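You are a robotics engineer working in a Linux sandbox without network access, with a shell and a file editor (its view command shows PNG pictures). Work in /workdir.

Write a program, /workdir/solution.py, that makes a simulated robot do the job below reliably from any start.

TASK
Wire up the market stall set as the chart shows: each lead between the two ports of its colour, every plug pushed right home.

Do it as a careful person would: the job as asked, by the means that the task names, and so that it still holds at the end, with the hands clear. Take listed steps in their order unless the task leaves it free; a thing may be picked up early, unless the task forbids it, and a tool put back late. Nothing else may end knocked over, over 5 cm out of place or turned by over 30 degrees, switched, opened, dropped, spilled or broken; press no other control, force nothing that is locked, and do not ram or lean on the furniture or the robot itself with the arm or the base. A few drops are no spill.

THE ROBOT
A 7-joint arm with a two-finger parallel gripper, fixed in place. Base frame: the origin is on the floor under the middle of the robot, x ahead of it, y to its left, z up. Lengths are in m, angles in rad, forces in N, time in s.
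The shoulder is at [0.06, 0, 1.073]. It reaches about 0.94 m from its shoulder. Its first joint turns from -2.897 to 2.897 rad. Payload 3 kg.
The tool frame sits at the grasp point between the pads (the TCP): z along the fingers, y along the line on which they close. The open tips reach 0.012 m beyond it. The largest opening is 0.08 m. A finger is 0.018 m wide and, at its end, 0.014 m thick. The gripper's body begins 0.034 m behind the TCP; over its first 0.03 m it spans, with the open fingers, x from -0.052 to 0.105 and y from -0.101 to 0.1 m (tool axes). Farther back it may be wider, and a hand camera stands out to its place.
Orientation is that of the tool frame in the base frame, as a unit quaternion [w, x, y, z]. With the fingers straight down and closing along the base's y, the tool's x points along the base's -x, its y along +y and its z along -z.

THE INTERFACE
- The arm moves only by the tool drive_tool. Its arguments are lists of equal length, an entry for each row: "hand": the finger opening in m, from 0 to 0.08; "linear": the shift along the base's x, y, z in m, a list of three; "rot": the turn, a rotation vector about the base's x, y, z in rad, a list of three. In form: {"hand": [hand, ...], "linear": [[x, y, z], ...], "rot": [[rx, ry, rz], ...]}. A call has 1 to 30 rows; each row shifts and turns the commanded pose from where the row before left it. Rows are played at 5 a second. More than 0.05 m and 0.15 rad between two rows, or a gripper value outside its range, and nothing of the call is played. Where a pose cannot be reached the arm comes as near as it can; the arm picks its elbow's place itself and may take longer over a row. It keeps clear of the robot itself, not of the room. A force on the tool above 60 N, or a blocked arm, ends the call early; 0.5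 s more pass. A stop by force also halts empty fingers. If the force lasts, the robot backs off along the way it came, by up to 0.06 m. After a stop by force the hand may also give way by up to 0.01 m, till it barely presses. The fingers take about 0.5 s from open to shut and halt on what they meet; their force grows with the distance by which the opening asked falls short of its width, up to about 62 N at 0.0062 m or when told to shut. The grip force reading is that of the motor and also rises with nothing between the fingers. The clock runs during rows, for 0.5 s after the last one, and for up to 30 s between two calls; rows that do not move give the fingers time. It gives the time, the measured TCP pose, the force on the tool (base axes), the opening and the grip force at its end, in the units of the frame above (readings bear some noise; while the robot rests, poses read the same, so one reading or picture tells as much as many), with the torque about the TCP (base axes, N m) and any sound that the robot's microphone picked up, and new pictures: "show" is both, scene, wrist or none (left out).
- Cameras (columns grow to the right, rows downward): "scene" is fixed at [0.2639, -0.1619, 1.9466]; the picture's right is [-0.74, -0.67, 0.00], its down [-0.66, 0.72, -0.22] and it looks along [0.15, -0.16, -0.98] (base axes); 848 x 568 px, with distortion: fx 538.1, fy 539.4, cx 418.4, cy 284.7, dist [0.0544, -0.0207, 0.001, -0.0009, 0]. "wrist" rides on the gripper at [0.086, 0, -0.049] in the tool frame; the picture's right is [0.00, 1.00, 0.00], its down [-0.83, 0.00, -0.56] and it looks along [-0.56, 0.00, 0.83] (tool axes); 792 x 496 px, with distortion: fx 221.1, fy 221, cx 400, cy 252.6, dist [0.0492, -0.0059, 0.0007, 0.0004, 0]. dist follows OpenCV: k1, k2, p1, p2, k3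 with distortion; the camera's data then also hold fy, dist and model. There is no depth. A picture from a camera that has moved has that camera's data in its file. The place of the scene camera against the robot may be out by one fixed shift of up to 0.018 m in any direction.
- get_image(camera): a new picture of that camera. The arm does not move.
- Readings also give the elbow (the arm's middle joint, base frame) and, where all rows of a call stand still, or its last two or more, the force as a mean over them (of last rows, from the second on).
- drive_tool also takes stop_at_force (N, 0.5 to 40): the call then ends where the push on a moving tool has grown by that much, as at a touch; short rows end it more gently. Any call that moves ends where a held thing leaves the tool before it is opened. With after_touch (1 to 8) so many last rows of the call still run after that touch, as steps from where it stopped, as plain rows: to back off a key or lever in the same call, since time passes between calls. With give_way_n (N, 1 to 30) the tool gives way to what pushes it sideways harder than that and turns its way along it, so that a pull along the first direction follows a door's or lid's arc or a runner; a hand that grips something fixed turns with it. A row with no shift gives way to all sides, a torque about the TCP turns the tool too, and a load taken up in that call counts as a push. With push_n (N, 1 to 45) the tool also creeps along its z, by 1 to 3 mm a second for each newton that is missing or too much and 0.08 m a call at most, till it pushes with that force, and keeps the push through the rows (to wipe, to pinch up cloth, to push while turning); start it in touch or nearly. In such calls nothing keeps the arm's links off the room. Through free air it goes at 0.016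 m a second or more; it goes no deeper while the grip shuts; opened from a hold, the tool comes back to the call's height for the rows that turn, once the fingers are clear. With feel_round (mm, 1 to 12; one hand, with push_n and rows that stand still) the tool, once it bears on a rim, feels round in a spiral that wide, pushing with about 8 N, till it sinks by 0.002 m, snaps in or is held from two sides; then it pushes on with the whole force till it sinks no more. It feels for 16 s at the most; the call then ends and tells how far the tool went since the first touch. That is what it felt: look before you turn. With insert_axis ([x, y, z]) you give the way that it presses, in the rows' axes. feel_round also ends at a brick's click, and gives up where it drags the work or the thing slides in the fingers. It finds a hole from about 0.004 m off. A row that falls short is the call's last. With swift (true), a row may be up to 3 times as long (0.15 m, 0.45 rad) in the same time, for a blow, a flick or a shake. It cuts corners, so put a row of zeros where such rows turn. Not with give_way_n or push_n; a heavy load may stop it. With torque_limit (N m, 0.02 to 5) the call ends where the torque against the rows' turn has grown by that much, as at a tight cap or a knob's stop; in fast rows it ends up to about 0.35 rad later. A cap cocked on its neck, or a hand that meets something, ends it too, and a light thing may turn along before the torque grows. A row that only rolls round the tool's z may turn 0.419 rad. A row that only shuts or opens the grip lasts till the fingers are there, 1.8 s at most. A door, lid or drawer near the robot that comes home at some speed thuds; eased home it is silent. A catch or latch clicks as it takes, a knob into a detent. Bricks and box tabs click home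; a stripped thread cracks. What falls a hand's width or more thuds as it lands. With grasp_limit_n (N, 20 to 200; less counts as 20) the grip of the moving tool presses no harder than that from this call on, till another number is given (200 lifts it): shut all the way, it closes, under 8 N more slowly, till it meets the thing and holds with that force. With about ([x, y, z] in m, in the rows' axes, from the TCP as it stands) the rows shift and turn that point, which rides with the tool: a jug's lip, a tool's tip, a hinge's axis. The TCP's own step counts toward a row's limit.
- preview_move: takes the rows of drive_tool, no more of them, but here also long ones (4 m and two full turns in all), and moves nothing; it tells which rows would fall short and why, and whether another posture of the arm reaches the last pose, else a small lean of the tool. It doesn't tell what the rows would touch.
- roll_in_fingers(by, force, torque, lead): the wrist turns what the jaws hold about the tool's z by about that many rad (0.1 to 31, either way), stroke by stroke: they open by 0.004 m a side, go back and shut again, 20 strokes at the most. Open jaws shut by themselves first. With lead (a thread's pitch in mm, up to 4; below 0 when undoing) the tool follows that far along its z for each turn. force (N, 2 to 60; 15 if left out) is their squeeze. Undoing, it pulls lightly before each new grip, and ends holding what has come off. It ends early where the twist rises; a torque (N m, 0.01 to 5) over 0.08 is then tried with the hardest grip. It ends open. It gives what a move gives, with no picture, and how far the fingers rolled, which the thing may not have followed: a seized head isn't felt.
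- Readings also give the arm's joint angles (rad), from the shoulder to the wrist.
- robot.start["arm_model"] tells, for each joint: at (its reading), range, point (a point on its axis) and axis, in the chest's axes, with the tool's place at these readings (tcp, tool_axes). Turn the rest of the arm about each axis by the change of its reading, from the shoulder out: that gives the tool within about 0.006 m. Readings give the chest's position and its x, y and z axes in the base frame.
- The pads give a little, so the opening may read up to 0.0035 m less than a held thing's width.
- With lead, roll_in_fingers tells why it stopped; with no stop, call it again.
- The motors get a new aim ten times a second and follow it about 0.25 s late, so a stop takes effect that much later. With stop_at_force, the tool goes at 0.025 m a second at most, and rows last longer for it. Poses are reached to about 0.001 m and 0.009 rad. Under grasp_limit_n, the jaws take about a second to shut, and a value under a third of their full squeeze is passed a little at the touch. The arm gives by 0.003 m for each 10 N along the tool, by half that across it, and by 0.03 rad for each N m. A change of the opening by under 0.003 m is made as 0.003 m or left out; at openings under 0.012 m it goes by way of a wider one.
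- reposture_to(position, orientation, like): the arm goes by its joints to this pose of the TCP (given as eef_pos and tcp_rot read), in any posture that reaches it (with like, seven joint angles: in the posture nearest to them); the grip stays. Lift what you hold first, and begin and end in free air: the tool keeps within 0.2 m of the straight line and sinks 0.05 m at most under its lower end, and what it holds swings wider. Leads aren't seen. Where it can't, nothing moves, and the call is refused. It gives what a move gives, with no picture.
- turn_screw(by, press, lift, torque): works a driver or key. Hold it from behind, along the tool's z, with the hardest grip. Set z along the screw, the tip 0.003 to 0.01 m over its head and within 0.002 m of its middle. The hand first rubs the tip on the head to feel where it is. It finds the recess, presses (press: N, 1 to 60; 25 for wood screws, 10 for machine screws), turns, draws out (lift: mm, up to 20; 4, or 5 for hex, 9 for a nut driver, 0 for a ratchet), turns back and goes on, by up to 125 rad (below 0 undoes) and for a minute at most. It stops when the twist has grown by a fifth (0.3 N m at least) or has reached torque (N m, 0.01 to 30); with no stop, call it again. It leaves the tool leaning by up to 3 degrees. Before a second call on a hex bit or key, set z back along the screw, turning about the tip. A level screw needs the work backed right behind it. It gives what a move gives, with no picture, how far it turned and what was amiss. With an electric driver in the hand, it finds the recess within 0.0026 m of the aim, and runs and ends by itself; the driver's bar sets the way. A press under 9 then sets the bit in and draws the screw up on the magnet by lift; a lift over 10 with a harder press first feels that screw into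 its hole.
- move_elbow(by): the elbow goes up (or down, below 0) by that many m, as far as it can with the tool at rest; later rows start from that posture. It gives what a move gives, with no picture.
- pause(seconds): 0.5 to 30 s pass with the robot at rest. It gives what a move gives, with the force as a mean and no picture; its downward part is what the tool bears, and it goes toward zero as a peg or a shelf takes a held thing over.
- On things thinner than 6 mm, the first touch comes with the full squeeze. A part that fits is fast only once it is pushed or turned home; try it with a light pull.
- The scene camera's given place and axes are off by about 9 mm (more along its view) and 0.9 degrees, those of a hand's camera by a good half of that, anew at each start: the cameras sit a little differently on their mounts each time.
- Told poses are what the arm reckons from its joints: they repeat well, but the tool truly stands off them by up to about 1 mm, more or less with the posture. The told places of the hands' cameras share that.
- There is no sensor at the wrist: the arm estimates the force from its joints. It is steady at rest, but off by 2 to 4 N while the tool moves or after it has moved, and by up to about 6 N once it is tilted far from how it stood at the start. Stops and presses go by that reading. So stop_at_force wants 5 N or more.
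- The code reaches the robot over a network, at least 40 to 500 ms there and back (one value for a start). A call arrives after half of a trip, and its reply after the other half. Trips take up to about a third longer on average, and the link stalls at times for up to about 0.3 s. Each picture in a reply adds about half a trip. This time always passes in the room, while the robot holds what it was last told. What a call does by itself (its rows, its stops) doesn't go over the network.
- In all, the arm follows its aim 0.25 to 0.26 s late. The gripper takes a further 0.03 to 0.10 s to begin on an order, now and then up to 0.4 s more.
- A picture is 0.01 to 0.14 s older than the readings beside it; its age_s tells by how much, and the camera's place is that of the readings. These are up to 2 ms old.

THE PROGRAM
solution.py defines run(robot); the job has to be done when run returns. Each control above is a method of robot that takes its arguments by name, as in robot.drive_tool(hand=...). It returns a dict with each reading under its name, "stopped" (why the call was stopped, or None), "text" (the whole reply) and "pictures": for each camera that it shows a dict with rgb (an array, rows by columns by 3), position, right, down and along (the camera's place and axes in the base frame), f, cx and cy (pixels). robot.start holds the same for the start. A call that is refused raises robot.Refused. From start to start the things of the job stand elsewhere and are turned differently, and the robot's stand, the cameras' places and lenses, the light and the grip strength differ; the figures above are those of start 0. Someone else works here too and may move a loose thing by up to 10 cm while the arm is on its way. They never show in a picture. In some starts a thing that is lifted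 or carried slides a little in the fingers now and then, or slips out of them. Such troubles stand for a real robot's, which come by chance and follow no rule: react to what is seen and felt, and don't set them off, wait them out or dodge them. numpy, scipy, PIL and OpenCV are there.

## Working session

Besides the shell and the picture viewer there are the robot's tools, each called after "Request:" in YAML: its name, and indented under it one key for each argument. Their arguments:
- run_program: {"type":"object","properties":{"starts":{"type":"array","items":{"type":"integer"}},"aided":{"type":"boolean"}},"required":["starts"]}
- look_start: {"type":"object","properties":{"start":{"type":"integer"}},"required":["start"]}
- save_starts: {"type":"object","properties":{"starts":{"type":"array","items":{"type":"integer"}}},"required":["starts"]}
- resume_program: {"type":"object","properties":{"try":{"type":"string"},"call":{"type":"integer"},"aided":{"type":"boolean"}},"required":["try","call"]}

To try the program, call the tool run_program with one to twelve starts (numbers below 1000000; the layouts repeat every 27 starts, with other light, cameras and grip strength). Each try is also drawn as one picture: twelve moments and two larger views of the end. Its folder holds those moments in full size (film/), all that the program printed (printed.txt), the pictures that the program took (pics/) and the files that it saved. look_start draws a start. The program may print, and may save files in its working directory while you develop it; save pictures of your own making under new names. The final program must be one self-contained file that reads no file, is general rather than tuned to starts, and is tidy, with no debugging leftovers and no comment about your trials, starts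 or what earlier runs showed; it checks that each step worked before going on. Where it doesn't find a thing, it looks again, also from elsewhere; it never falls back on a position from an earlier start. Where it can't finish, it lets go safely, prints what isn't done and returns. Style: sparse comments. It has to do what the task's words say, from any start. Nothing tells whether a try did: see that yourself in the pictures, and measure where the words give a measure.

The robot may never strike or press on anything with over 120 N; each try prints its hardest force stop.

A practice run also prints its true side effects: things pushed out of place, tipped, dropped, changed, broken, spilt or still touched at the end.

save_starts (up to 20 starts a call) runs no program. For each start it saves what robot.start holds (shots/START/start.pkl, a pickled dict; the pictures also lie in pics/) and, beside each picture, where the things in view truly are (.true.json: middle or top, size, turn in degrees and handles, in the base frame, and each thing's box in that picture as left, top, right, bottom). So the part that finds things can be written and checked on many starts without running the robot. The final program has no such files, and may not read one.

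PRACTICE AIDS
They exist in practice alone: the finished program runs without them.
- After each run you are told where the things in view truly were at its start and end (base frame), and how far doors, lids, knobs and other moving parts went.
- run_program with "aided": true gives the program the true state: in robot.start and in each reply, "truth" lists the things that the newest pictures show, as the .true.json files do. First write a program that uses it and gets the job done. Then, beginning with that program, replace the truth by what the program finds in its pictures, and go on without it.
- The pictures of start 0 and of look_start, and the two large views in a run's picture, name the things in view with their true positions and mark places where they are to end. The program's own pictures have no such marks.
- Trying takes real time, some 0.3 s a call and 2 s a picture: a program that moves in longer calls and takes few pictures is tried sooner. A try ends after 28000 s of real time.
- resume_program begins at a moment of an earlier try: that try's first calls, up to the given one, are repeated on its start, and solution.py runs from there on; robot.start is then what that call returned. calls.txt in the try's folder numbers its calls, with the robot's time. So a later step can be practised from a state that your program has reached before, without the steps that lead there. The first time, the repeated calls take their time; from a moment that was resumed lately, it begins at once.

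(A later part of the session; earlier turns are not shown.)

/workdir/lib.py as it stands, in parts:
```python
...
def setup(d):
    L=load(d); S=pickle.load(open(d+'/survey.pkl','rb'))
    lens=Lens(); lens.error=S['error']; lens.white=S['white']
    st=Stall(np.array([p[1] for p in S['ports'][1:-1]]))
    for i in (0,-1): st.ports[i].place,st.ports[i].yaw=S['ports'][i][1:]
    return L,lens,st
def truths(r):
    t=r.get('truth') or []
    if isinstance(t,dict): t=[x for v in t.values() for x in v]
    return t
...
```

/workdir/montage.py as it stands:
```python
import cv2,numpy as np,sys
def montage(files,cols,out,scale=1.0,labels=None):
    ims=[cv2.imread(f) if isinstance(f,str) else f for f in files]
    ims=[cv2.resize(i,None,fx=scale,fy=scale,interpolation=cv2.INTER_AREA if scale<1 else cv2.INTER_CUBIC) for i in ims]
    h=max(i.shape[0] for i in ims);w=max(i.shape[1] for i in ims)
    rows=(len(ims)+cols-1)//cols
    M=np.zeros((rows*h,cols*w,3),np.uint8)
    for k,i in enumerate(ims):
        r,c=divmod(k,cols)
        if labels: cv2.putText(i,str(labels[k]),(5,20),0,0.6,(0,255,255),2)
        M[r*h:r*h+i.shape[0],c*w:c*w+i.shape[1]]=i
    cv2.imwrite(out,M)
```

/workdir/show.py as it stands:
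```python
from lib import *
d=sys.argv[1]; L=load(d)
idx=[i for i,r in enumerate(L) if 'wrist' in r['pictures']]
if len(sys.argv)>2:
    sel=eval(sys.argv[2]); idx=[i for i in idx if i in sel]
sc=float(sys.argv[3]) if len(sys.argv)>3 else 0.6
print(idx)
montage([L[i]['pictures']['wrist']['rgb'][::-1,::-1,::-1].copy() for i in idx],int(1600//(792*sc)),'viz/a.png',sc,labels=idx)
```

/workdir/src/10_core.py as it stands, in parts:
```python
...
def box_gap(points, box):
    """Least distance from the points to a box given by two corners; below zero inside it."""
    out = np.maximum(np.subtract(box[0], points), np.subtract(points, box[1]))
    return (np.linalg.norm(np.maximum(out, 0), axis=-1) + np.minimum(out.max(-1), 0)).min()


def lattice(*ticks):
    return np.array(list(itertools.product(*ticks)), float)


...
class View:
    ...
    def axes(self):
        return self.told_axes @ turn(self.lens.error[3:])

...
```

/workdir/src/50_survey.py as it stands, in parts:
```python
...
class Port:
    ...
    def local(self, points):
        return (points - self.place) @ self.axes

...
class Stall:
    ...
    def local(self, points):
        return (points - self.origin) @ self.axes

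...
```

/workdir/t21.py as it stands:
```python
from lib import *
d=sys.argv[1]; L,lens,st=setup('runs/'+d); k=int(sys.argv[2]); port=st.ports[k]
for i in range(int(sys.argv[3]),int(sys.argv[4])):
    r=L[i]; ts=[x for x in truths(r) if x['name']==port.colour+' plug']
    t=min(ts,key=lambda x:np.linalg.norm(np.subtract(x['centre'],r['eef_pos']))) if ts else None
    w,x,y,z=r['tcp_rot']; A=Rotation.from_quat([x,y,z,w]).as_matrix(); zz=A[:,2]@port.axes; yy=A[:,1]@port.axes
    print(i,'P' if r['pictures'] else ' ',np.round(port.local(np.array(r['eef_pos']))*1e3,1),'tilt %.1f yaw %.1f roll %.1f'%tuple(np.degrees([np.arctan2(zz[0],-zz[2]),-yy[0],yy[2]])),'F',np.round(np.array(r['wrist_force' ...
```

```bash
cd /workdir && python t21.py 025_start10 8 262 292; python t21.py 025_start7 8 67 92;  python t21.py 025_start7 9 42 59; python t21.py 025_start7 2 196 246
```

```text
262   [-46.6   6.9  10.4] tilt 38.9 yaw -0.7 roll -31.7 F [-7.  4.  1.] T [-0.43 -0.73 -0.5 ] 0.0107 49.9 ([-28.3, 1.8, 2.4], 0, 0) 
263   [-42.9   7.2  11.3] tilt 39.5 yaw -1.5 roll -32.2 F [-11.   5.   1.] T [-0.69 -1.16 -0.83] 0.0107 50.6 ([-24.3, 2.4, 3.4], -1, 1) 
264   [-41.7   7.4  11.1] tilt 39.6 yaw -1.8 roll -32.3 F [-13.   6.   3.] T [-0.69 -1.17 -0.97] 0.0107 49.5 ([-23.2, 1.5, 3.4], -1, 1) 
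265   [-41.6   7.2  11.1] tilt 39.5 yaw -1.9 roll -32.5 F [-19.   8.   2.] T [-0.75 -1.18 -1.01] 0.0107 49.7 ([-23.2, 1.5, 3.4], -1, 1) 
266   [-46.    7.4  10.4] tilt 38.7 yaw 0.2 roll -32.1 F [-1.  6.  4.] T [-0.56 -0.23 -0.34] 0.0107 49.7 ([-27.4, 2.9, 1.4], 1, 0) 
267   [-45.    6.9  12.2] tilt 38.6 yaw -0.2 roll -31.7 F [-2.  4. -1.] T [-0.38 -0.48 -0.46] 0.0107 50.4 ([-26.3, 2.1, 3.4], 1, 0) 
268   [-43.    6.2  12.1] tilt 39.2 yaw -1.2 roll -32.0 F [-9.  3.  2.] T [-0.41 -0.98 -0.65] 0.0107 50.0 ([-24.2, 1.4, 4.4], 0, 1) 
269   [-41.7   6.3  12.4] tilt 39.4 yaw -1.5 roll -32.2 F [-10.   5.   2.] T [-0.62 -0.94 -0.89] 0.0107 50.1 ([-23.2, 1.5, 4.4], -1, 1) 
270   [-41.6   6.3  12.4] tilt 39.3 yaw -1.5 roll -32.3 F [-14.   6.   1.] T [-0.59 -0.96 -0.89] 0.0107 49.9 ([-23.2, 1.5, 4.4], -1, 1) 
271   [-47.7   6.1  11.2] tilt 38.5 yaw -0.1 roll -31.6 F [0. 1. 0.] T [-0.08 -0.19 -0.32] 0.0107 49.3 ([-29.3, 1.7, 2.4], 1, 0) 
272   [-46.8   5.7  10. ] tilt 38.9 yaw -0.6 roll -32.2 F [-3.  2.  7.] T [-0.38 -0.48 -0.56] 0.0107 49.8 ([-28.1, 0.8, 1.4], 0, 0) 
273   [-43.8   6.2  10.1] tilt 39.6 yaw -1.8 roll -32.3 F [-11.   5.   7.] T [-0.69 -1.04 -1.04] 0.0107 50.0 ([-25.2, 1.2, 1.4], -1, 1) 
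274   [-46.9   8.1   8.6] tilt 38.8 yaw -0.1 roll -32.1 F [-1.  3.  4.] T [-0.47 -0.27 -0.29] 0.0107 49.3 ([-28.4, 2.8, 0.4], 1, 0) 
275   [-45.8   8.7   9.5] tilt 38.9 yaw -0.4 roll -31.6 F [-3.  3. -1.] T [-0.27 -0.56 -0.45] 0.0107 49.9 ([-27.6, 3.9, 1.4], 0, 0) 
276   [-42.6   9.1  10.3] tilt 39.3 yaw -1.2 roll -31.9 F [-8.  4. -3.] T [-0.45 -1.04 -0.63] 0.0107 50.1 ([-23.6, 4.5, 2.4], -1, 1) 
277   [-41.4   8.7  10.4] tilt 39.2 yaw -1.4 roll -32.1 F [-9.  6.  2.] T [-0.48 -0.69 -0.77] 0.0107 50.3 ([-23.5, 3.5, 2.4], -1, 0) 
278   [-41.3   8.5  10.2] tilt 39.1 yaw -1.4 roll -32.2 F [-13.   5.   0.] T [-0.45 -0.63 -0.79] 0.0107 49.8 ([-23.5, 3.5, 2.4], -1, 0) 
279   [-41.1   8.4  10.3] tilt 39.1 yaw -1.6 roll -32.3 F [-16.   8.  -2.] T [-0.66 -0.75 -0.97] 0.0107 50.1 ([-22.4, 2.7, 1.4], -1, 0) 
280   [-40.2   8.1   9.9] tilt 39.0 yaw -1.8 roll -32.5 F [-19.   9.  -3.] T [-0.86 -0.93 -1.08] 0.0107 50.1 ([-22.4, 2.7, 1.4], -1, 0) 
281   [-39.1   7.9  10.5] tilt 39.1 yaw -2.1 roll -32.6 F [-22.   8.   0.] T [-0.84 -0.99 -1.07] 0.0107 50.2 ([-21.2, 1.8, 1.4], -1, -2) 
282   [-37.6   8.4  10.6] tilt 39.1 yaw -2.3 roll -32.7 F [-25.   9.  -1.] T [-0.94 -1.12 -1.25] 0.0107 50.0 ([-19.2, 2.1, 1.4], -1, -3) 
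283   [-36.5   8.5  11.1] tilt 38.9 yaw -2.2 roll -32.6 F [-29.   8.   0.] T [-0.78 -1.04 -1.2 ] 0.0107 49.7 ([-19.2, 2.1, 2.4], -2, -4) 
284   [-35.    9.4  12.7] tilt 35.8 yaw -1.5 roll -32.3 F [-26.   6.   0.] T [-0.63 -0.88 -0.88] 0.0107 49.8 ([-18.4, 3.2, 2.4], -1, -7) 
285   [-34.9   8.5  12.2] tilt 41.1 yaw -0.4 roll -33.2 F [-23.   9.   9.] T [-1.18 -0.28 -0.63] 0.0107 49.6 ([-17.3, 2.4, 2.4], 0, -6) 
286   [-34.7   8.7  12.3] tilt 40.5 yaw -0.8 roll -33.1 F [-29.  13.   4.] T [-1.03 -1.33 -1.05] 0.0107 49.6 ([-17.3, 2.4, 2.4], 0, -6) 
287   [-34.2   9.1  12.8] tilt 37.6 yaw -2.0 roll -32.2 F [-28.   8.   7.] T [-0.43 -0.38 -0.49] 0.0107 50.2 ([-17.4, 3.4, 2.4], -1, -7) 
288   [-34.3   8.7  12.4] tilt 39.0 yaw -1.5 roll -32.7 F [-28.  12.   5.] T [-0.91 -0.76 -0.97] 0.0107 50.1 ([-17.3, 2.4, 2.4], -1, -6) 
289   [-34.4   8.6  12.3] tilt 39.5 yaw -1.3 roll -32.8 F [-1.  3.  6.] T [-1.15 -0.75 -1.  ] 0.0107 49.9 ([-17.3, 2.4, 2.4], -1, -6) 
290   [-34.5   8.8  12.2] tilt 39.7 yaw -1.2 roll -32.9 F [-1.  7.  6.] T [-1.33 -0.8  -1.05] 0.0107 49.7 ([-17.3, 2.4, 2.4], -1, -6) 
291   [-34.5   8.8  12.2] tilt 39.6 yaw -1.2 roll -33.0 F [-0.  5.  6.] T [-1.23 -0.77 -0.96] 0.0107 50.0 ([-17.3, 2.4, 2.4], -1, -6) 
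67   [-45.4  -0.7  10.4] tilt 31.0 yaw -0.0 roll -0.1 F [-3. -1. -1.] T [-0.06 -0.39  0.01] 0.0109 58.4 ([-32.2, -0.4, 1.5], 0, -6) 
68   [-39.8   0.1  10.3] tilt 31.0 yaw 0.0 roll 0.0 F [-3. -0.  0.] T [-0.1  -0.38 -0.04] 0.0109 58.1 ([-26.3, -0.0, 1.5], 0, -6) 
69   [-36.4  -0.2   9.9] tilt 30.9 yaw 0.1 roll -0.1 F [-5.  0. -0.] T [-0.2  -0.36  0.  ] 0.0109 57.7 ([-22.7, 0.1, 1.5], 0, -6) 
70   [-35.5  -0.3  10.1] tilt 30.9 yaw 0.0 roll -0.0 F [-8.  0. -0.] T [-0.16 -0.36 -0.01] 0.0109 57.9 ([-22.2, -0.8, 1.5], 0, -6) 
71   [-35.4  -0.3  10.2] tilt 30.7 yaw 0.1 roll 0.1 F [-14.   1.   1.] T [-0.16 -0.32 -0.01] 0.0109 57.9 ([-22.2, -0.8, 1.5], 0, -7) 
72   [-33.3  -0.2  11.3] tilt 30.7 yaw 0.2 roll 0.0 F [-13.   1.   3.] T [-0.05 -0.34  0.05] 0.0109 58.2 ([-19.9, -0.4, 2.5], 0, -7) 
73   [-32.7   0.2  11.6] tilt 30.7 yaw 0.2 roll 0.0 F [-19.   1.   5.] T [-0.02 -0.33  0.12] 0.0109 57.7 ([-19.1, 0.1, 2.5], 0, -7) 
74   [-31.7   0.2  11.2] tilt 30.6 yaw 0.1 roll -0.0 F [-23.   3.   4.] T [-0.01 -0.4   0.17] 0.0109 57.8 ([-18.6, -0.7, 2.5], 0, -7) 
75   [-31.5   0.2  11.3] tilt 30.4 yaw 0.1 roll -0.1 F [-29.   3.   4.] T [-0.05 -0.26  0.12] 0.0109 57.9 ([-17.7, -0.1, 2.5], 0, -7) 
76   [-30.9   0.   12.5] tilt 28.2 yaw 0.1 roll -0.1 F [-30.   2.   4.] T [-0.08 -0.34  0.03] 0.0109 58.0 ([-17.7, -0.1, 2.5], 0, -9) 
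77   [-30.7  -0.    9.7] tilt 33.1 yaw 0.2 roll -0.1 F [-27.   2.   2.] T [-0.1  -0.38  0.17] 0.0109 57.5 ([-16.9, 0.5, 1.5], 1, -4) 
78   [-29.7  -0.5  10.2] tilt 31.5 yaw 1.3 roll -0.1 F [-28.   5.   3.] T [-0.14 -0.41 -0.18] 0.0109 57.6 ([-16.3, -0.3, 1.5], 2, -6) 
79   [-29.5   0.1  10.2] tilt 31.0 yaw -0.9 roll -0.1 F [-27.   1.   3.] T [-0.07 -0.38  0.63] 0.0109 58.1 ([-16.3, -0.3, 1.5], 1, -6) 
80   [-29.3   0.1  10.5] tilt 30.9 yaw -0.4 roll -0.0 F [-28.   3.   3.] T [-0.17 -0.44 -0.11] 0.0109 58.0 ([-16.3, -0.3, 1.5], 1, -6) 
81   [-29.4   0.   10.5] tilt 31.0 yaw -0.2 roll -0.2 F [-2. -4. -1.] T [-0.2  -0.3  -0.09] 0.0109 57.8 ([-16.3, -0.3, 1.5], 1, -5) 
82   [-29.4  -0.1  10.4] tilt 31.1 yaw 0.1 roll 0.0 F [-0.  2. -2.] T [-0.23 -0.33 -0.02] 0.0109 57.7 ([-16.3, -0.3, 1.5], 1, -5) 
83   [-29.4  -0.1  10.5] tilt 31.0 yaw 0.1 roll -0.0 F [-1.  0. -2.] T [-0.18 -0.34  0.08] 0.0109 57.8 ([-16.3, -0.3, 1.5], 1, -5) 
84   [-29.4  -0.1  10.4] tilt 31.0 yaw 0.1 roll -0.0 F [-4.  0.  1.] T [-0.18 -0.35  0.09] 0.0109 58.3 ([-16.3, -0.3, 1.5], 1, -5) 
85   [-29.3  -0.5  10.8] tilt 31.0 yaw 0.1 roll -0.0 F [-3.  2.  1.] T [-0.35 -0.27 -0.09] 0.0198 0.0 ([-16.3, -0.3, 1.5], 1, -4) 
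86   [-40.3  -0.5  58.1] tilt 31.0 yaw 0.1 roll -0.0 F [-2.  0.  2.] T [-0.15 -0.21 -0.02] 0.0198 0.0 ([-16.3, -0.3, 1.5], 1, -4) 
87 P [-39.8  59.8 100.1] tilt 11.3 yaw -0.1 roll -0.0 F [-3. -0.  1.] T [-0.14 -0.45 -0.07] 0.0598 0.1 ([-16.3, -0.3, 1.5], 1, -4) 
88 P [-39.7 -60.2 100.2] tilt 11.3 yaw 0.0 roll -0.1 F [-4.  1.  0.] T [-0.15 -0.46 -0.11] 0.0598 0.1 ([-16.3, -0.3, 1.5], 1, -4) 
89 P [-33.5  -0.8  32.1] tilt 43.9 yaw -0.1 roll 0.1 F [-3. -2.  2.] T [-0.01 -0.24  0.1 ] 0.0218 0.2 ([-16.3, -0.3, 1.5], 1, -4) 
90   [-29.7  -0.5   5.9] tilt 43.9 yaw -0.1 roll 0.1 F [-3. -1.  2.] T [-0.09 -0.25  0.  ] 0.0218 0.0 ([-16.3, -0.3, 1.5], 1, -4) 
91   [-29.9  -0.5   6. ] tilt 43.9 yaw -0.1 roll 0.1 F [-3. -2.  1.] T [-0.04 -0.25  0.02] 0.0112 57.9 ([-16.3, -0.3, 0.5], 2, -4) 
42   [-73.3 -36.4   9.2] tilt 33.8 yaw 4.9 roll 31.1 F [-3. -2.  2.] T [-0.09 -0.27  0.02] 0.0109 58.4 ([-62.0, -29.0, 0.6], 6, 0) 
43   [-68.3 -34.7   7.6] tilt 33.8 yaw 4.8 roll 31.0 F [-4. -1.  3.] T [-0.09 -0.36 -0.01] 0.0109 58.4 ([-57.2, -27.8, -1.4], 6, 0) 
44   [-64.1 -34.8   8.9] tilt 33.7 yaw 4.8 roll 31.0 F [-6. -1.  1.] T [-0.26 -0.37 -0.3 ] 0.0109 57.7 ([-53.0, -27.4, -0.4], 6, 0) 
45   [-63.2 -34.5   9.2] tilt 33.6 yaw 4.9 roll 31.1 F [-8. -1.  2.] T [-0.24 -0.25 -0.19] 0.0109 58.1 ([-51.5, -27.2, 0.6], 6, 0) 
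46   [-61.8 -34.3   8.6] tilt 33.5 yaw 4.9 roll 31.0 F [-9. -0.  0.] T [-0.18 -0.25 -0.1 ] 0.0109 58.0 ([-50.8, -27.9, -0.4], 6, 0) 
47   [-61.2 -34.3   8.7] tilt 33.5 yaw 4.9 roll 31.1 F [-14.  -0.  -0.] T [-0.14 -0.35 -0.15] 0.0109 58.0 ([-50.1, -27.1, -0.4], 6, 0) 
48   [-59.1 -34.3   8.5] tilt 33.5 yaw 5.5 roll 31.4 F [-17.  -1.   1.] T [-0.18 -0.23 -0.02] 0.0109 57.6 ([-48.0, -27.6, -0.4], 7, 0) 
49   [-58.  -34.2   8.5] tilt 33.3 yaw 5.9 roll 31.7 F [-19.  -2.   0.] T [ 0.61 -0.31  0.76] 0.0109 57.8 ([-46.5, -27.4, -0.4], 8, 0) 
50   [-56.5 -33.8   8.5] tilt 33.4 yaw 6.3 roll 32.0 F [-27.  -3.   1.] T [ 0.68 -0.63  0.92] 0.0109 57.8 ([-45.9, -26.6, -0.4], 8, 0) 
51   [-54.5 -34.4   8.6] tilt 33.2 yaw 6.4 roll 32.1 F [-27.  -4.   3.] T [ 0.39 -0.69  0.49] 0.0109 58.0 ([-43.7, -27.1, -0.4], 8, 0) 
52   [-53.  -34.2   8.3] tilt 33.3 yaw 6.7 roll 32.4 F [-28.  -4.   4.] T [ 0.98 -0.56  1.04] 0.0109 58.1 ([-42.3, -27.0, -0.4], 9, 0) 
53   [-52.2 -34.2   8.7] tilt 33.2 yaw 6.9 roll 32.6 F [-27.  -6.   1.] T [ 0.91 -0.38  0.96] 0.0109 58.0 ([-40.9, -26.8, -0.4], 9, 0) 
54   [-46.2 -33.9   9.9] tilt 30.5 yaw 5.1 roll 31.3 F [-16.   0.   0.] T [-0.05 -0.49 -0.35] 0.0109 58.5 ([-35.9, -27.0, 0.6], 6, -3) 
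55   [-46.3 -33.9   9.1] tilt 35.3 yaw 4.0 roll 32.9 F [-8. -3.  5.] T [1.1 0.9 0. ] 0.0109 57.8 ([-34.5, -26.9, 0.6], 5, 0) snap
56   [-45.7 -34.3   9.3] tilt 33.3 yaw 4.4 roll 32.1 F [-11.  -2.   3.] T [ 0.32  0.1  -0.15] 0.0109 58.3 ([-35.2, -27.7, 0.6], 6, -1) 
57   [-45.7 -34.3   9.3] tilt 33.3 yaw 4.4 roll 32.1 F [-6.  1.  3.] T [ 0.31  0.08 -0.18] 0.0109 58.0 ([-35.2, -27.7, 0.6], 6, -1) 
58   [-45.1 -35.8  10.2] tilt 33.9 yaw 4.9 roll 31.4 F [-5. -1.  3.] T [-0.   -0.33 -0.32] 0.0198 0.1 ([-35.2, -27.7, 0.6], 6, -1) 
196   [-43.9   0.1  11.6] tilt 31.7 yaw 0.1 roll 0.1 F [-4. -2.  2.] T [-0.02 -0.45  0.09] 0.0156 57.7 ([-30.3, -0.7, 0.6], 0, 0) 
197   [-39.5  -0.3  11.7] tilt 31.7 yaw 0.1 roll 0.1 F [-4. -1.  0.] T [-0.04 -0.41  0.08] 0.0156 57.8 ([-25.9, -0.1, 0.6], 0, 0) 
198   [-35.6  -0.1  11.4] tilt 31.5 yaw -0.0 roll -0.0 F [-9.  1.  3.] T [-0.21 -0.4  -0.08] 0.0156 58.2 ([-22.3, 0.0, -0.4], 0, 0) 
199   [-35.2  -0.1  11.4] tilt 31.5 yaw -0.1 roll -0.2 F [-11.   0.   3.] T [-0.2  -0.42 -0.1 ] 0.0156 58.4 ([-21.7, -0.8, -0.4], 0, 0) 
200   [-34.1   0.   11. ] tilt 31.5 yaw -0.1 roll -0.2 F [-14.   1.   3.] T [-0.21 -0.28 -0.24] 0.0156 58.4 ([-20.9, -0.2, -0.4], 0, 0) 
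201   [-34.2   0.1  11.1] tilt 31.3 yaw -0.0 roll -0.1 F [-17.  -1.   3.] T [-0.22 -0.25 -0.26] 0.0156 57.7 ([-20.9, -0.2, -0.4], 0, 0) 
202   [-32.5   0.5  11.2] tilt 31.3 yaw -0.0 roll -0.1 F [-18.  -3.   3.] T [-0.16 -0.26 -0.15] 0.0156 58.1 ([-19.2, 0.9, -0.4], 0, 0) 
203   [-32.    0.7  11.3] tilt 31.2 yaw -0.1 roll -0.3 F [-23.  -4.   4.] T [-0.17 -0.25 -0.18] 0.0156 58.1 ([-18.7, 0.1, -0.4], 0, 0) 
204   [-32.    0.7  11.3] tilt 30.9 yaw -0.2 roll -0.3 F [-32.  -7.   6.] T [-0.21 -0.2  -0.27] 0.0156 58.3 ([-18.7, 0.1, -0.4], 0, 0) 
205   [-31.2   0.7  12.9] tilt 28.5 yaw -0.1 roll -0.4 F [-33.  -7.   6.] T [-0.18 -0.34 -0.27] 0.0156 58.4 ([-18.7, 0.1, 0.6], 0, -3) 
206   [-32.3   0.7  10. ] tilt 33.6 yaw -0.2 roll -0.5 F [-30.  -7.   6.] T [-0.09 -0.25 -0.1 ] 0.0156 58.3 ([-18.7, 0.1, -1.4], 0, 2) 
207   [-31.4  -0.8  11.5] tilt 30.9 yaw 1.8 roll -0.3 F [-29.  -6.   6.] T [-0.12 -0.14 -0.28] 0.0156 58.0 ([-18.1, -0.7, -0.4], 2, 0) 
208   [-31.6   1.7  11.5] tilt 30.9 yaw -2.0 roll -0.3 F [-29.  -6.   4.] T [-0.27 -0.1  -0.17] 0.0156 58.0 ([-17.8, 0.7, -0.4], -2, 0) 
209   [-31.1   0.4  11.6] tilt 30.7 yaw -0.1 roll -0.2 F [-30.  -6.   4.] T [-0.15 -0.34 -0.26] 0.0156 58.1 ([-17.8, 0.7, -0.4], 0, 0) 
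210   [-31.6   0.5  11.1] tilt 31.8 yaw -0.3 roll -0.3 F [-4. -2.  0.] T [-0.01 -0.49 -0.09] 0.0156 58.2 ([-17.8, 0.7, -0.4], 0, 0) 
211   [-31.6   0.2  11.1] tilt 31.8 yaw 0.3 roll -0.1 F [-2.  3. -0.] T [-0.03 -0.47 -0.02] 0.0156 57.5 ([-17.8, 0.7, -0.4], 1, 1) 
212   [-31.6   0.3  11.1] tilt 31.8 yaw 0.0 roll -0.1 F [-1.  1. -1.] T [-0.04 -0.45 -0.09] 0.0156 58.3 ([-17.8, 0.7, -0.4], 0, 1) 
213   [-31.6   0.5  11.1] tilt 31.8 yaw -0.1 roll -0.2 F [-4. -0.  0.] T [-0.04 -0.49 -0.13] 0.0156 58.2 ([-17.8, 0.7, -0.4], 0, 1) 
214   [-31.6   0.5  11.1] tilt 31.8 yaw -0.1 roll -0.2 F [-4.  1.  0.] T [-0.05 -0.47 -0.12] 0.0247 0.1 ([-18.1, -0.7, -0.4], 2, 1) 
215   [-42.1  -0.3  57.9] tilt 31.7 yaw 0.0 roll -0.3 F [-2. -1. -0.] T [-0.08 -0.25 -0.02] 0.0247 0.1 ([-18.1, -0.7, -0.4], 2, 1) 
216 P [-70.   59.1  99.5] tilt 11.5 yaw -0.1 roll -0.2 F [-3.  1.  2.] T [-0.21 -0.47 -0.11] 0.0598 0.1 ([-18.1, -0.7, -0.4], 2, 1) 
217 P [-69.9 -60.7 100.5] tilt 11.6 yaw -0.1 roll -0.1 F [-4. -0. -0.] T [-0.15 -0.54 -0.05] 0.0598 0.1 ([-15.4, -114.7, -0.4], 1, 1) 
218 P [-36.1  -0.9  31. ] tilt 45.1 yaw 0.1 roll -0.0 F [-4. -0.  2.] T [-0.07 -0.17  0.04] 0.0268 0.1 ([-18.1, -0.7, -0.4], 2, 1) 
219   [-31.9  -0.3   5.7] tilt 45.1 yaw 0.1 roll -0.0 F [-4. -1.  1.] T [-0.08 -0.42  0.03] 0.0268 0.1 ([-18.1, -0.7, -0.4], 2, 1) 
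220   [-32.   -0.3   5.5] tilt 45.1 yaw 0.1 roll -0.0 F [-4. -1.  1.] T [-0.09 -0.43  0.02] 0.0159 58.5 ([-18.1, -0.7, -0.4], 2, 1) 
221   [-31.9  -0.3   5.6] tilt 45.0 yaw 0.0 roll -0.0 F [-10.  -3.   2.] T [-0.1  -0.4  -0.03] 0.0159 58.1 ([-18.1, -0.7, -0.4], 2, 1) 
222   [-32.   -0.1   5.7] tilt 44.8 yaw -0.2 roll -0.1 F [-19.  -6.   3.] T [-0.07 -0.48 -0.14] 0.0159 58.3 ([-18.1, -0.7, -0.4], 1, 1) 
223   [-31.9   0.    5.8] tilt 44.7 yaw -0.3 roll -0.3 F [-26.  -8.   4.] T [-0.07 -0.46 -0.2 ] 0.0159 58.1 ([-18.1, -0.7, -0.4], 1, 1) 
224   [-31.9   0.    5.8] tilt 44.4 yaw -0.2 roll -0.2 F [-32.  -8.   4.] T [-0.08 -0.43 -0.2 ] 0.0159 58.0 ([-18.1, -0.7, -0.4], 1, 0) 
225   [-31.3  -0.1   7.7] tilt 41.7 yaw -0.2 roll -0.3 F [-31.  -9.   4.] T [-0.06 -0.15 -0.13] 0.0159 58.4 ([-17.3, -0.2, 0.6], 1, -2) 
226   [-31.5  -0.1   4.4] tilt 46.8 yaw -0.4 roll -0.3 F [-32.  -5.   4.] T [-0.2  -0.12 -0.26] 0.0159 57.8 ([-17.3, -0.2, -1.4], 1, 3) 
227   [-30.9  -1.2   6. ] tilt 44.3 yaw 1.9 roll -0.4 F [-30.  -8.   4.] T [-0.04 -0.24 -0.09] 0.0159 57.7 ([-16.7, -1.0, -0.4], 3, 0) 
228   [-30.7   1.2   5.9] tilt 44.2 yaw -2.0 roll -0.4 F [-30.  -9.   3.] T [-0.21 -0.33 -0.01] 0.0159 58.3 ([-17.0, 1.2, -0.4], -1, 0) 
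229   [-30.9   0.1   5.8] tilt 44.3 yaw -0.3 roll -0.4 F [-28.  -7.   3.] T [-0.17 -0.18 -0.25] 0.0159 57.4 ([-17.3, -0.2, -0.4], 1, 0) 
230   [-31.   -0.1   5.7] tilt 44.7 yaw -0.0 roll -0.2 F [-3. -1. -1.] T [-0.09 -0.25 -0.06] 0.0159 58.6 ([-17.3, -0.2, -0.4], 1, 1) 
231   [-31.   -0.1   5.6] tilt 44.7 yaw -0.2 roll -0.2 F [-2. -0. -1.] T [-0.08 -0.27 -0.06] 0.025 0.2 ([-17.3, -0.2, -0.4], 1, 1) 
232   [-44.8   0.   50.5] tilt 44.6 yaw 0.1 roll -0.2 F [-3.  0.  1.] T [-0.19 -0.12  0.  ] 0.025 0.0 ([-17.3, -0.2, -0.4], 1, 1) 
233 P [-69.4  59.5  99.9] tilt 11.6 yaw -0.1 roll -0.1 F [-2. -0. -1.] T [-0.18 -0.34 -0.07] 0.0598 0.1 ([-17.3, -0.2, -0.4], 1, 1) 
234 P [-69.6 -60.7 100. ] tilt 11.6 yaw -0.1 roll -0.1 F [-3.  0. -1.] T [-0.11 -0.33 -0.06] 0.0598 0.1 ([-15.4, -114.7, -0.4], 0, 1) 
235 P [-34.5  -0.7  30.8] tilt 44.7 yaw 0.1 roll -0.2 F [-2. -2.  0.] T [ 0.02 -0.18  0.12] 0.0268 0.1 ([-17.3, -0.2, -0.4], 1, 1) 
236   [-31.7  -0.6   5.7] tilt 44.7 yaw 0.1 roll -0.2 F [-4. -2.  1.] T [ 0.02 -0.3   0.08] 0.0268 0.0 ([-17.3, -0.2, -0.4], 1, 1) 
237   [-31.8  -0.9   5.5] tilt 44.7 yaw 0.0 roll -0.1 F [-4. -4.  1.] T [ 0.04 -0.29  0.02] 0.0161 58.1 ([-17.3, -0.2, -0.4], 3, 1) 
238   [-31.8  -0.9   5.6] tilt 44.6 yaw 0.0 roll -0.1 F [-10.  -4.   1.] T [ 0.04 -0.29 -0.01] 0.0161 57.7 ([-17.3, -0.2, -0.4], 3, 1) 
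239   [-31.8  -0.8   5.6] tilt 44.5 yaw -0.1 roll -0.2 F [-19.  -8.   2.] T [ 0.03 -0.26 -0.12] 0.0161 57.5 ([-17.3, -0.2, -0.4], 2, 0) 
240   [-31.8  -0.8   5.7] tilt 44.4 yaw -0.0 roll -0.2 F [-26.  -9.   3.] T [ 0.01 -0.26 -0.14] 0.0159 58.0 ([-17.3, -0.2, -0.4], 2, 0) 
241   [-31.7  -0.6   5.8] tilt 44.3 yaw 0.0 roll -0.3 F [-32. -10.   4.] T [ 0.   -0.22 -0.18] 0.0159 58.2 ([-17.3, -0.2, -0.4], 2, 0) 
242   [-29.5  -0.5   5.8] tilt 44.3 yaw 0.2 roll -0.2 F [-32.  -6.   4.] T [-0.21 -0.11 -0.24] 0.0159 57.9 ([-15.0, 0.2, -0.4], 2, 0) snap
243   [-29.3  -0.4   5.7] tilt 44.5 yaw 0.0 roll -0.2 F [-4.  2.  1.] T [-0.17 -0.13 -0.17] 0.0159 57.8 ([-14.5, -0.7, -0.4], 2, 0) 
244   [-29.1  -0.9   5.8] tilt 44.5 yaw 0.0 roll -0.2 F [-3. -1.  1.] T [-0.1  -0.26 -0.02] 0.025 0.1 ([-15.0, 0.2, -0.4], 1, 1) 
245   [-42.9  -1.3  50. ] tilt 44.5 yaw 0.0 roll -0.2 F [-2. -1.  1.] T [-0.11 -0.28  0.05] 0.025 0.0 ([-15.0, 0.2, -0.4], 1, 1) 
```

```bash
cd /workdir && grep -E "^(loose|push|slide)" runs/025_start7/dbg.txt; cat > t30.py <<'E'
from lib import *
d=sys.argv[1]; L,lens,st=setup('runs/'+d); k=int(sys.argv[2]); port=st.ports[k]; dev=sys.argv[3]
p=st.on(dev)[0]
if len(sys.argv)>5: a,l,y=eval(sys.argv[5]); p.place,p.yaw=st.at(a/1e3,l/1e3,0.04),st.yaw+np.radians(y)
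print(np.round(port.local(p.place)*1e3,1),np.degrees(p.yaw-port.yaw))
for i in eval(sys.argv[4]):
    r=L[i]; w,x,y,z=r['tcp_rot']; A=Rotation.from_quat([x,y,z,w]).as_matrix(); P=np.array(r['eef_pos'])
    pts=p.local(P+HAND@A.T)
    g=np.array([min(box_gap(q[None],b) for b in BODIES[dev]) for q in pts]); j=g.argmin()
    print(i,round(g[j]*1e3,1),np.round(HAND[j]*1e3),np.round(pts[j]*1e3),'Ftool',np.round(np.array(r['wrist_force'])@A),np.round(np.array(r['wrist_torque'])@A,2),[(np.round(p.local(np.array(x['centre']))*1e3).tolist(),x['yaw'],x['size']) for x in truths(r) if dev in x['name']][:1])
E
python t30.py 025_start10 8 battery "[259,260,261,262,263,266,271,283,289]" "-58.5,-353.5,-0.2"; python t30.py 025_start7 9 modem "[43,47,48,49,50,52,54,55,57]"; python show.py runs/025_start10 "[256,257,258,259,260,294,295]" 1.0
```

```text
loose orange 5 [-45.4 437.   39.9] 4.876218075709163
slide -0.03 -0.04 24.064227395494576
loose red 1 [  43.4 -353.7   41.3] -10.192285234100865
loose red 2 [  46.4 -353.    39.9] -10.383056438090735
push drawer 0.01 0.0 -0.046000000000000006 1.554396541995293
[-58.4 -88.5   0. ] -0.2000000000000003
259 106.9 [  10. -101. -100.] [-96.  83.  56.] Ftool [-3.  2. -1.] [0.15 0.43 0.06] [([100.0, -40.0, 44.0], -98.0, [0.16, 0.2, 0.167])]
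260 13.7 [-20. -89. -38.] [-13.  39.  89.] Ftool [ 0.  1. -2.] [ 0.39 -0.17 -0.02] [([100.0, -40.0, 44.0], -98.0, [0.16, 0.2, 0.167])]
261 4.8 [-18. -93. -38.] [ 1. 39. 94.] Ftool [ 2.  1. -1.] [ 0.39 -0.16  0.43] [([100.0, -40.0, 44.0], -98.0, [0.16, 0.2, 0.167])]
262 7.3 [-17. -95. -38.] [ 3. 39. 97.] Ftool [ 4.  3. -6.] [ 0.81 -0.33  0.44] [([100.0, -40.0, 44.0], -98.0, [0.16, 0.2, 0.167])]
263 8.5 [ -10. -101.  -38.] [-0. 33. 98.] Ftool [  7.   3. -10.] [ 1.31 -0.51  0.73] [([101.0, -40.0, 44.0], -98.0, [0.16, 0.2, 0.167])]
266 7.8 [ -10. -101.  -38.] [-0. 33. 98.] Ftool [-3.  3. -6.] [0.7  0.   0.03] [([101.0, -40.0, 44.0], -98.0, [0.16, 0.2, 0.167])]
271 7.6 [-18. -93. -38.] [ 4. 40. 97.] Ftool [-1.  0. -0.] [0.28 0.01 0.27] [([101.0, -40.0, 44.0], -98.0, [0.16, 0.2, 0.167])]
283 8.9 [ -10. -101.  -38.] [ 5. 36. 99.] Ftool [ 22.   6. -20.] [ 1.51 -0.2   0.9 ] [([103.0, -40.0, 44.0], -98.0, [0.16, 0.2, 0.167])]
289 7.9 [  10. -101.  -38.] [-8. 30. 91.] Ftool [-3. -1. -6.] [ 1.65 -0.07  0.4 ] [([103.0, -40.0, 44.0], -98.0, [0.16, 0.2, 0.167])]
[-115.1  104.     0. ] 16.000000000000004
43 14.7 [ 10. 101. -38.] [ -9. -72.  85.] Ftool [ 2.  1. -5.] [ 0.01 -0.3  -0.22] []
47 10.8 [ 18.  93. -38.] [ -9. -77.  79.] Ftool [13.  1. -7.] [ 0.12 -0.36 -0.14] []
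48 10.0 [ 18.  93. -38.] [ -8. -78.  79.] Ftool [14.  1. -9.] [ 0.13 -0.18 -0.19] []
49 9.9 [ 18.  93. -38.] [ -8. -79.  79.] Ftool [ 16.   1. -10.] [-0.93  0.1  -0.42] []
50 9.4 [ 19.  91. -38.] [ -8. -81.  78.] Ftool [ 23.   1. -15.] [-1.11 -0.08 -0.67] []
52 7.4 [ 20.  85. -38.] [ -7. -88.  74.] Ftool [ 22.   2. -18.] [-1.41  0.02 -0.59] []
54 1.5 [ 20.  81. -38.] [  2. -91.  74.] Ftool [14.  2. -7.] [ 0.1  -0.59 -0.02] []
55 1.3 [ 20.  83. -38.] [  2. -90.  74.] Ftool [ 4.  1. -9.] [-0.75  0.65  1.02] []
57 1.3 [ 20.  83. -38.] [  3. -90.  74.] Ftool [ 5.  2. -4.] [-0.18 -0.06  0.32] []
[260, 295]
```

View /workdir/viz/a.png

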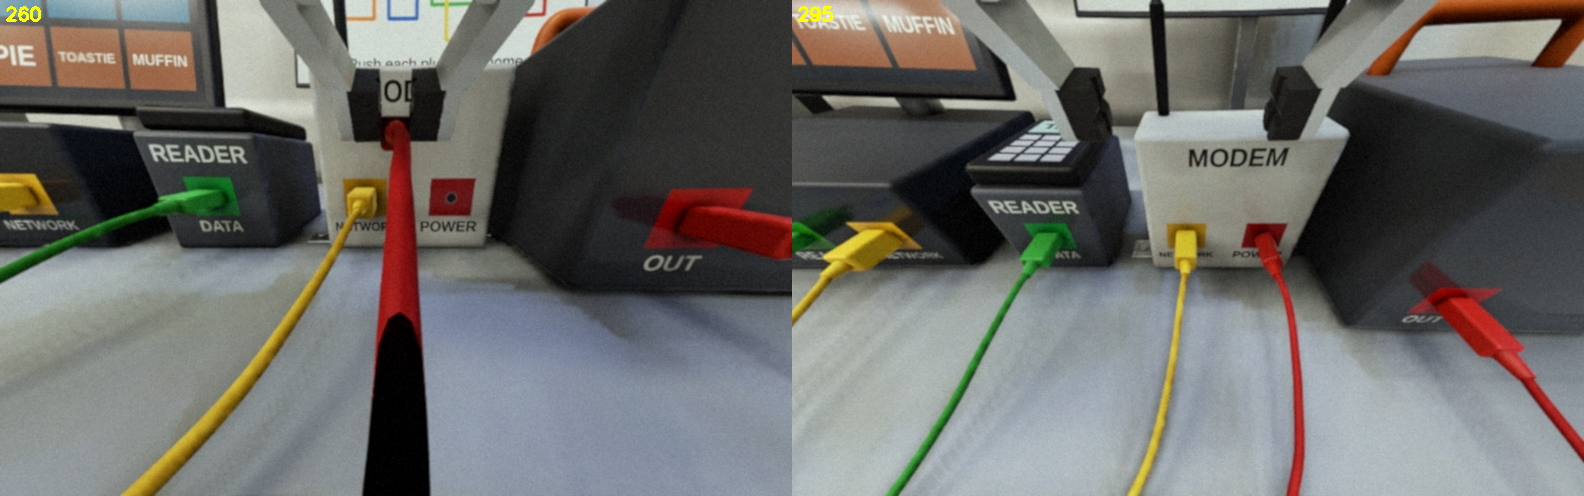

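```bash
cd /workdir && cat >> t30.py <<'E'
    C=np.concatenate([p.place+lattice(*zip(*b))@p.axes.T for b in BODIES[dev]]); C=(C-P)@A
    B=((-0.02,-0.099,-0.1),(0.02,0.099,-0.038)); g=[box_gap(c[None],B) for c in C]; print('      corner',np.round(C[np.argmin(g)]*1e3,1))
E
python t30.py 025_start10 8 battery "[261,262,263,266,271,283,289]" "-58.5,-353.5,-0.2" | cut -c1-90; python t30.py 025_start7 9 modem "[47,48,49,50,52,54,55,57]" | cut -c1-90
```

```text
[-58.4 -88.5   0. ] -0.2000000000000003
261 4.8 [-18. -93. -38.] [ 1. 39. 94.] Ftool [ 2.  1. -1.] [ 0.39 -0.16  0.43] [([100.0, -
      corner [-14.3 -92.1 -34.7]
262 7.3 [-17. -95. -38.] [ 3. 39. 97.] Ftool [ 4.  3. -6.] [ 0.81 -0.33  0.44] [([100.0, -
      corner [-10.2 -92.8 -34.1]
263 8.5 [ -10. -101.  -38.] [-0. 33. 98.] Ftool [  7.   3. -10.] [ 1.31 -0.51  0.73] [([10
      corner [ -7.3 -93.1 -34. ]
266 7.8 [ -10. -101.  -38.] [-0. 33. 98.] Ftool [-3.  3. -6.] [0.7  0.   0.03] [([101.0, -
      corner [ -7.7 -93.4 -34.4]
271 7.6 [-18. -93. -38.] [ 4. 40. 97.] Ftool [-1.  0. -0.] [0.28 0.01 0.27] [([101.0, -40.
      corner [-10.1 -91.5 -34.1]
283 8.9 [ -10. -101.  -38.] [ 5. 36. 99.] Ftool [ 22.   6. -20.] [ 1.51 -0.2   0.9 ] [([10
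      corner [ -1.7 -95.  -35.7]
289 7.9 [  10. -101.  -38.] [-8. 30. 91.] Ftool [-3. -1. -6.] [ 1.65 -0.07  0.4 ] [([103.0
      corner [  1.7 -94.3 -36.4]
[-115.1  104.     0. ] 16.000000000000004
47 10.8 [ 18.  93. -38.] [ -9. -77.  79.] Ftool [13.  1. -7.] [ 0.12 -0.36 -0.14] []
      corner [  7.5  80.8 -33.2]
48 10.0 [ 18.  93. -38.] [ -8. -78.  79.] Ftool [14.  1. -9.] [ 0.13 -0.18 -0.19] []
      corner [  8.7  81.4 -33.4]
49 9.9 [ 18.  93. -38.] [ -8. -79.  79.] Ftool [ 16.   1. -10.] [-0.93  0.1  -0.42] []
      corner [  9.6  81.8 -33.2]
50 9.4 [ 19.  91. -38.] [ -8. -81.  78.] Ftool [ 23.   1. -15.] [-1.11 -0.08 -0.67] []
      corner [ 10.6  82.  -33.3]
52 7.4 [ 20.  85. -38.] [ -7. -88.  74.] Ftool [ 22.   2. -18.] [-1.41  0.02 -0.59] []
      corner [ 13.7  83.2 -33.8]
54 1.5 [ 20.  81. -38.] [  2. -91.  74.] Ftool [14.  2. -7.] [ 0.1  -0.59 -0.02] []
      corner [ 22.7  81.2 -38.2]
55 1.3 [ 20.  83. -38.] [  2. -90.  74.] Ftool [ 4.  1. -9.] [-0.75  0.65  1.02] []
      corner [ 22.3  81.8 -38.5]
57 1.3 [ 20.  83. -38.] [  3. -90.  74.] Ftool [ 5.  2. -4.] [-0.18 -0.06  0.32] []
      corner [ 23.   81.9 -38.8]
```

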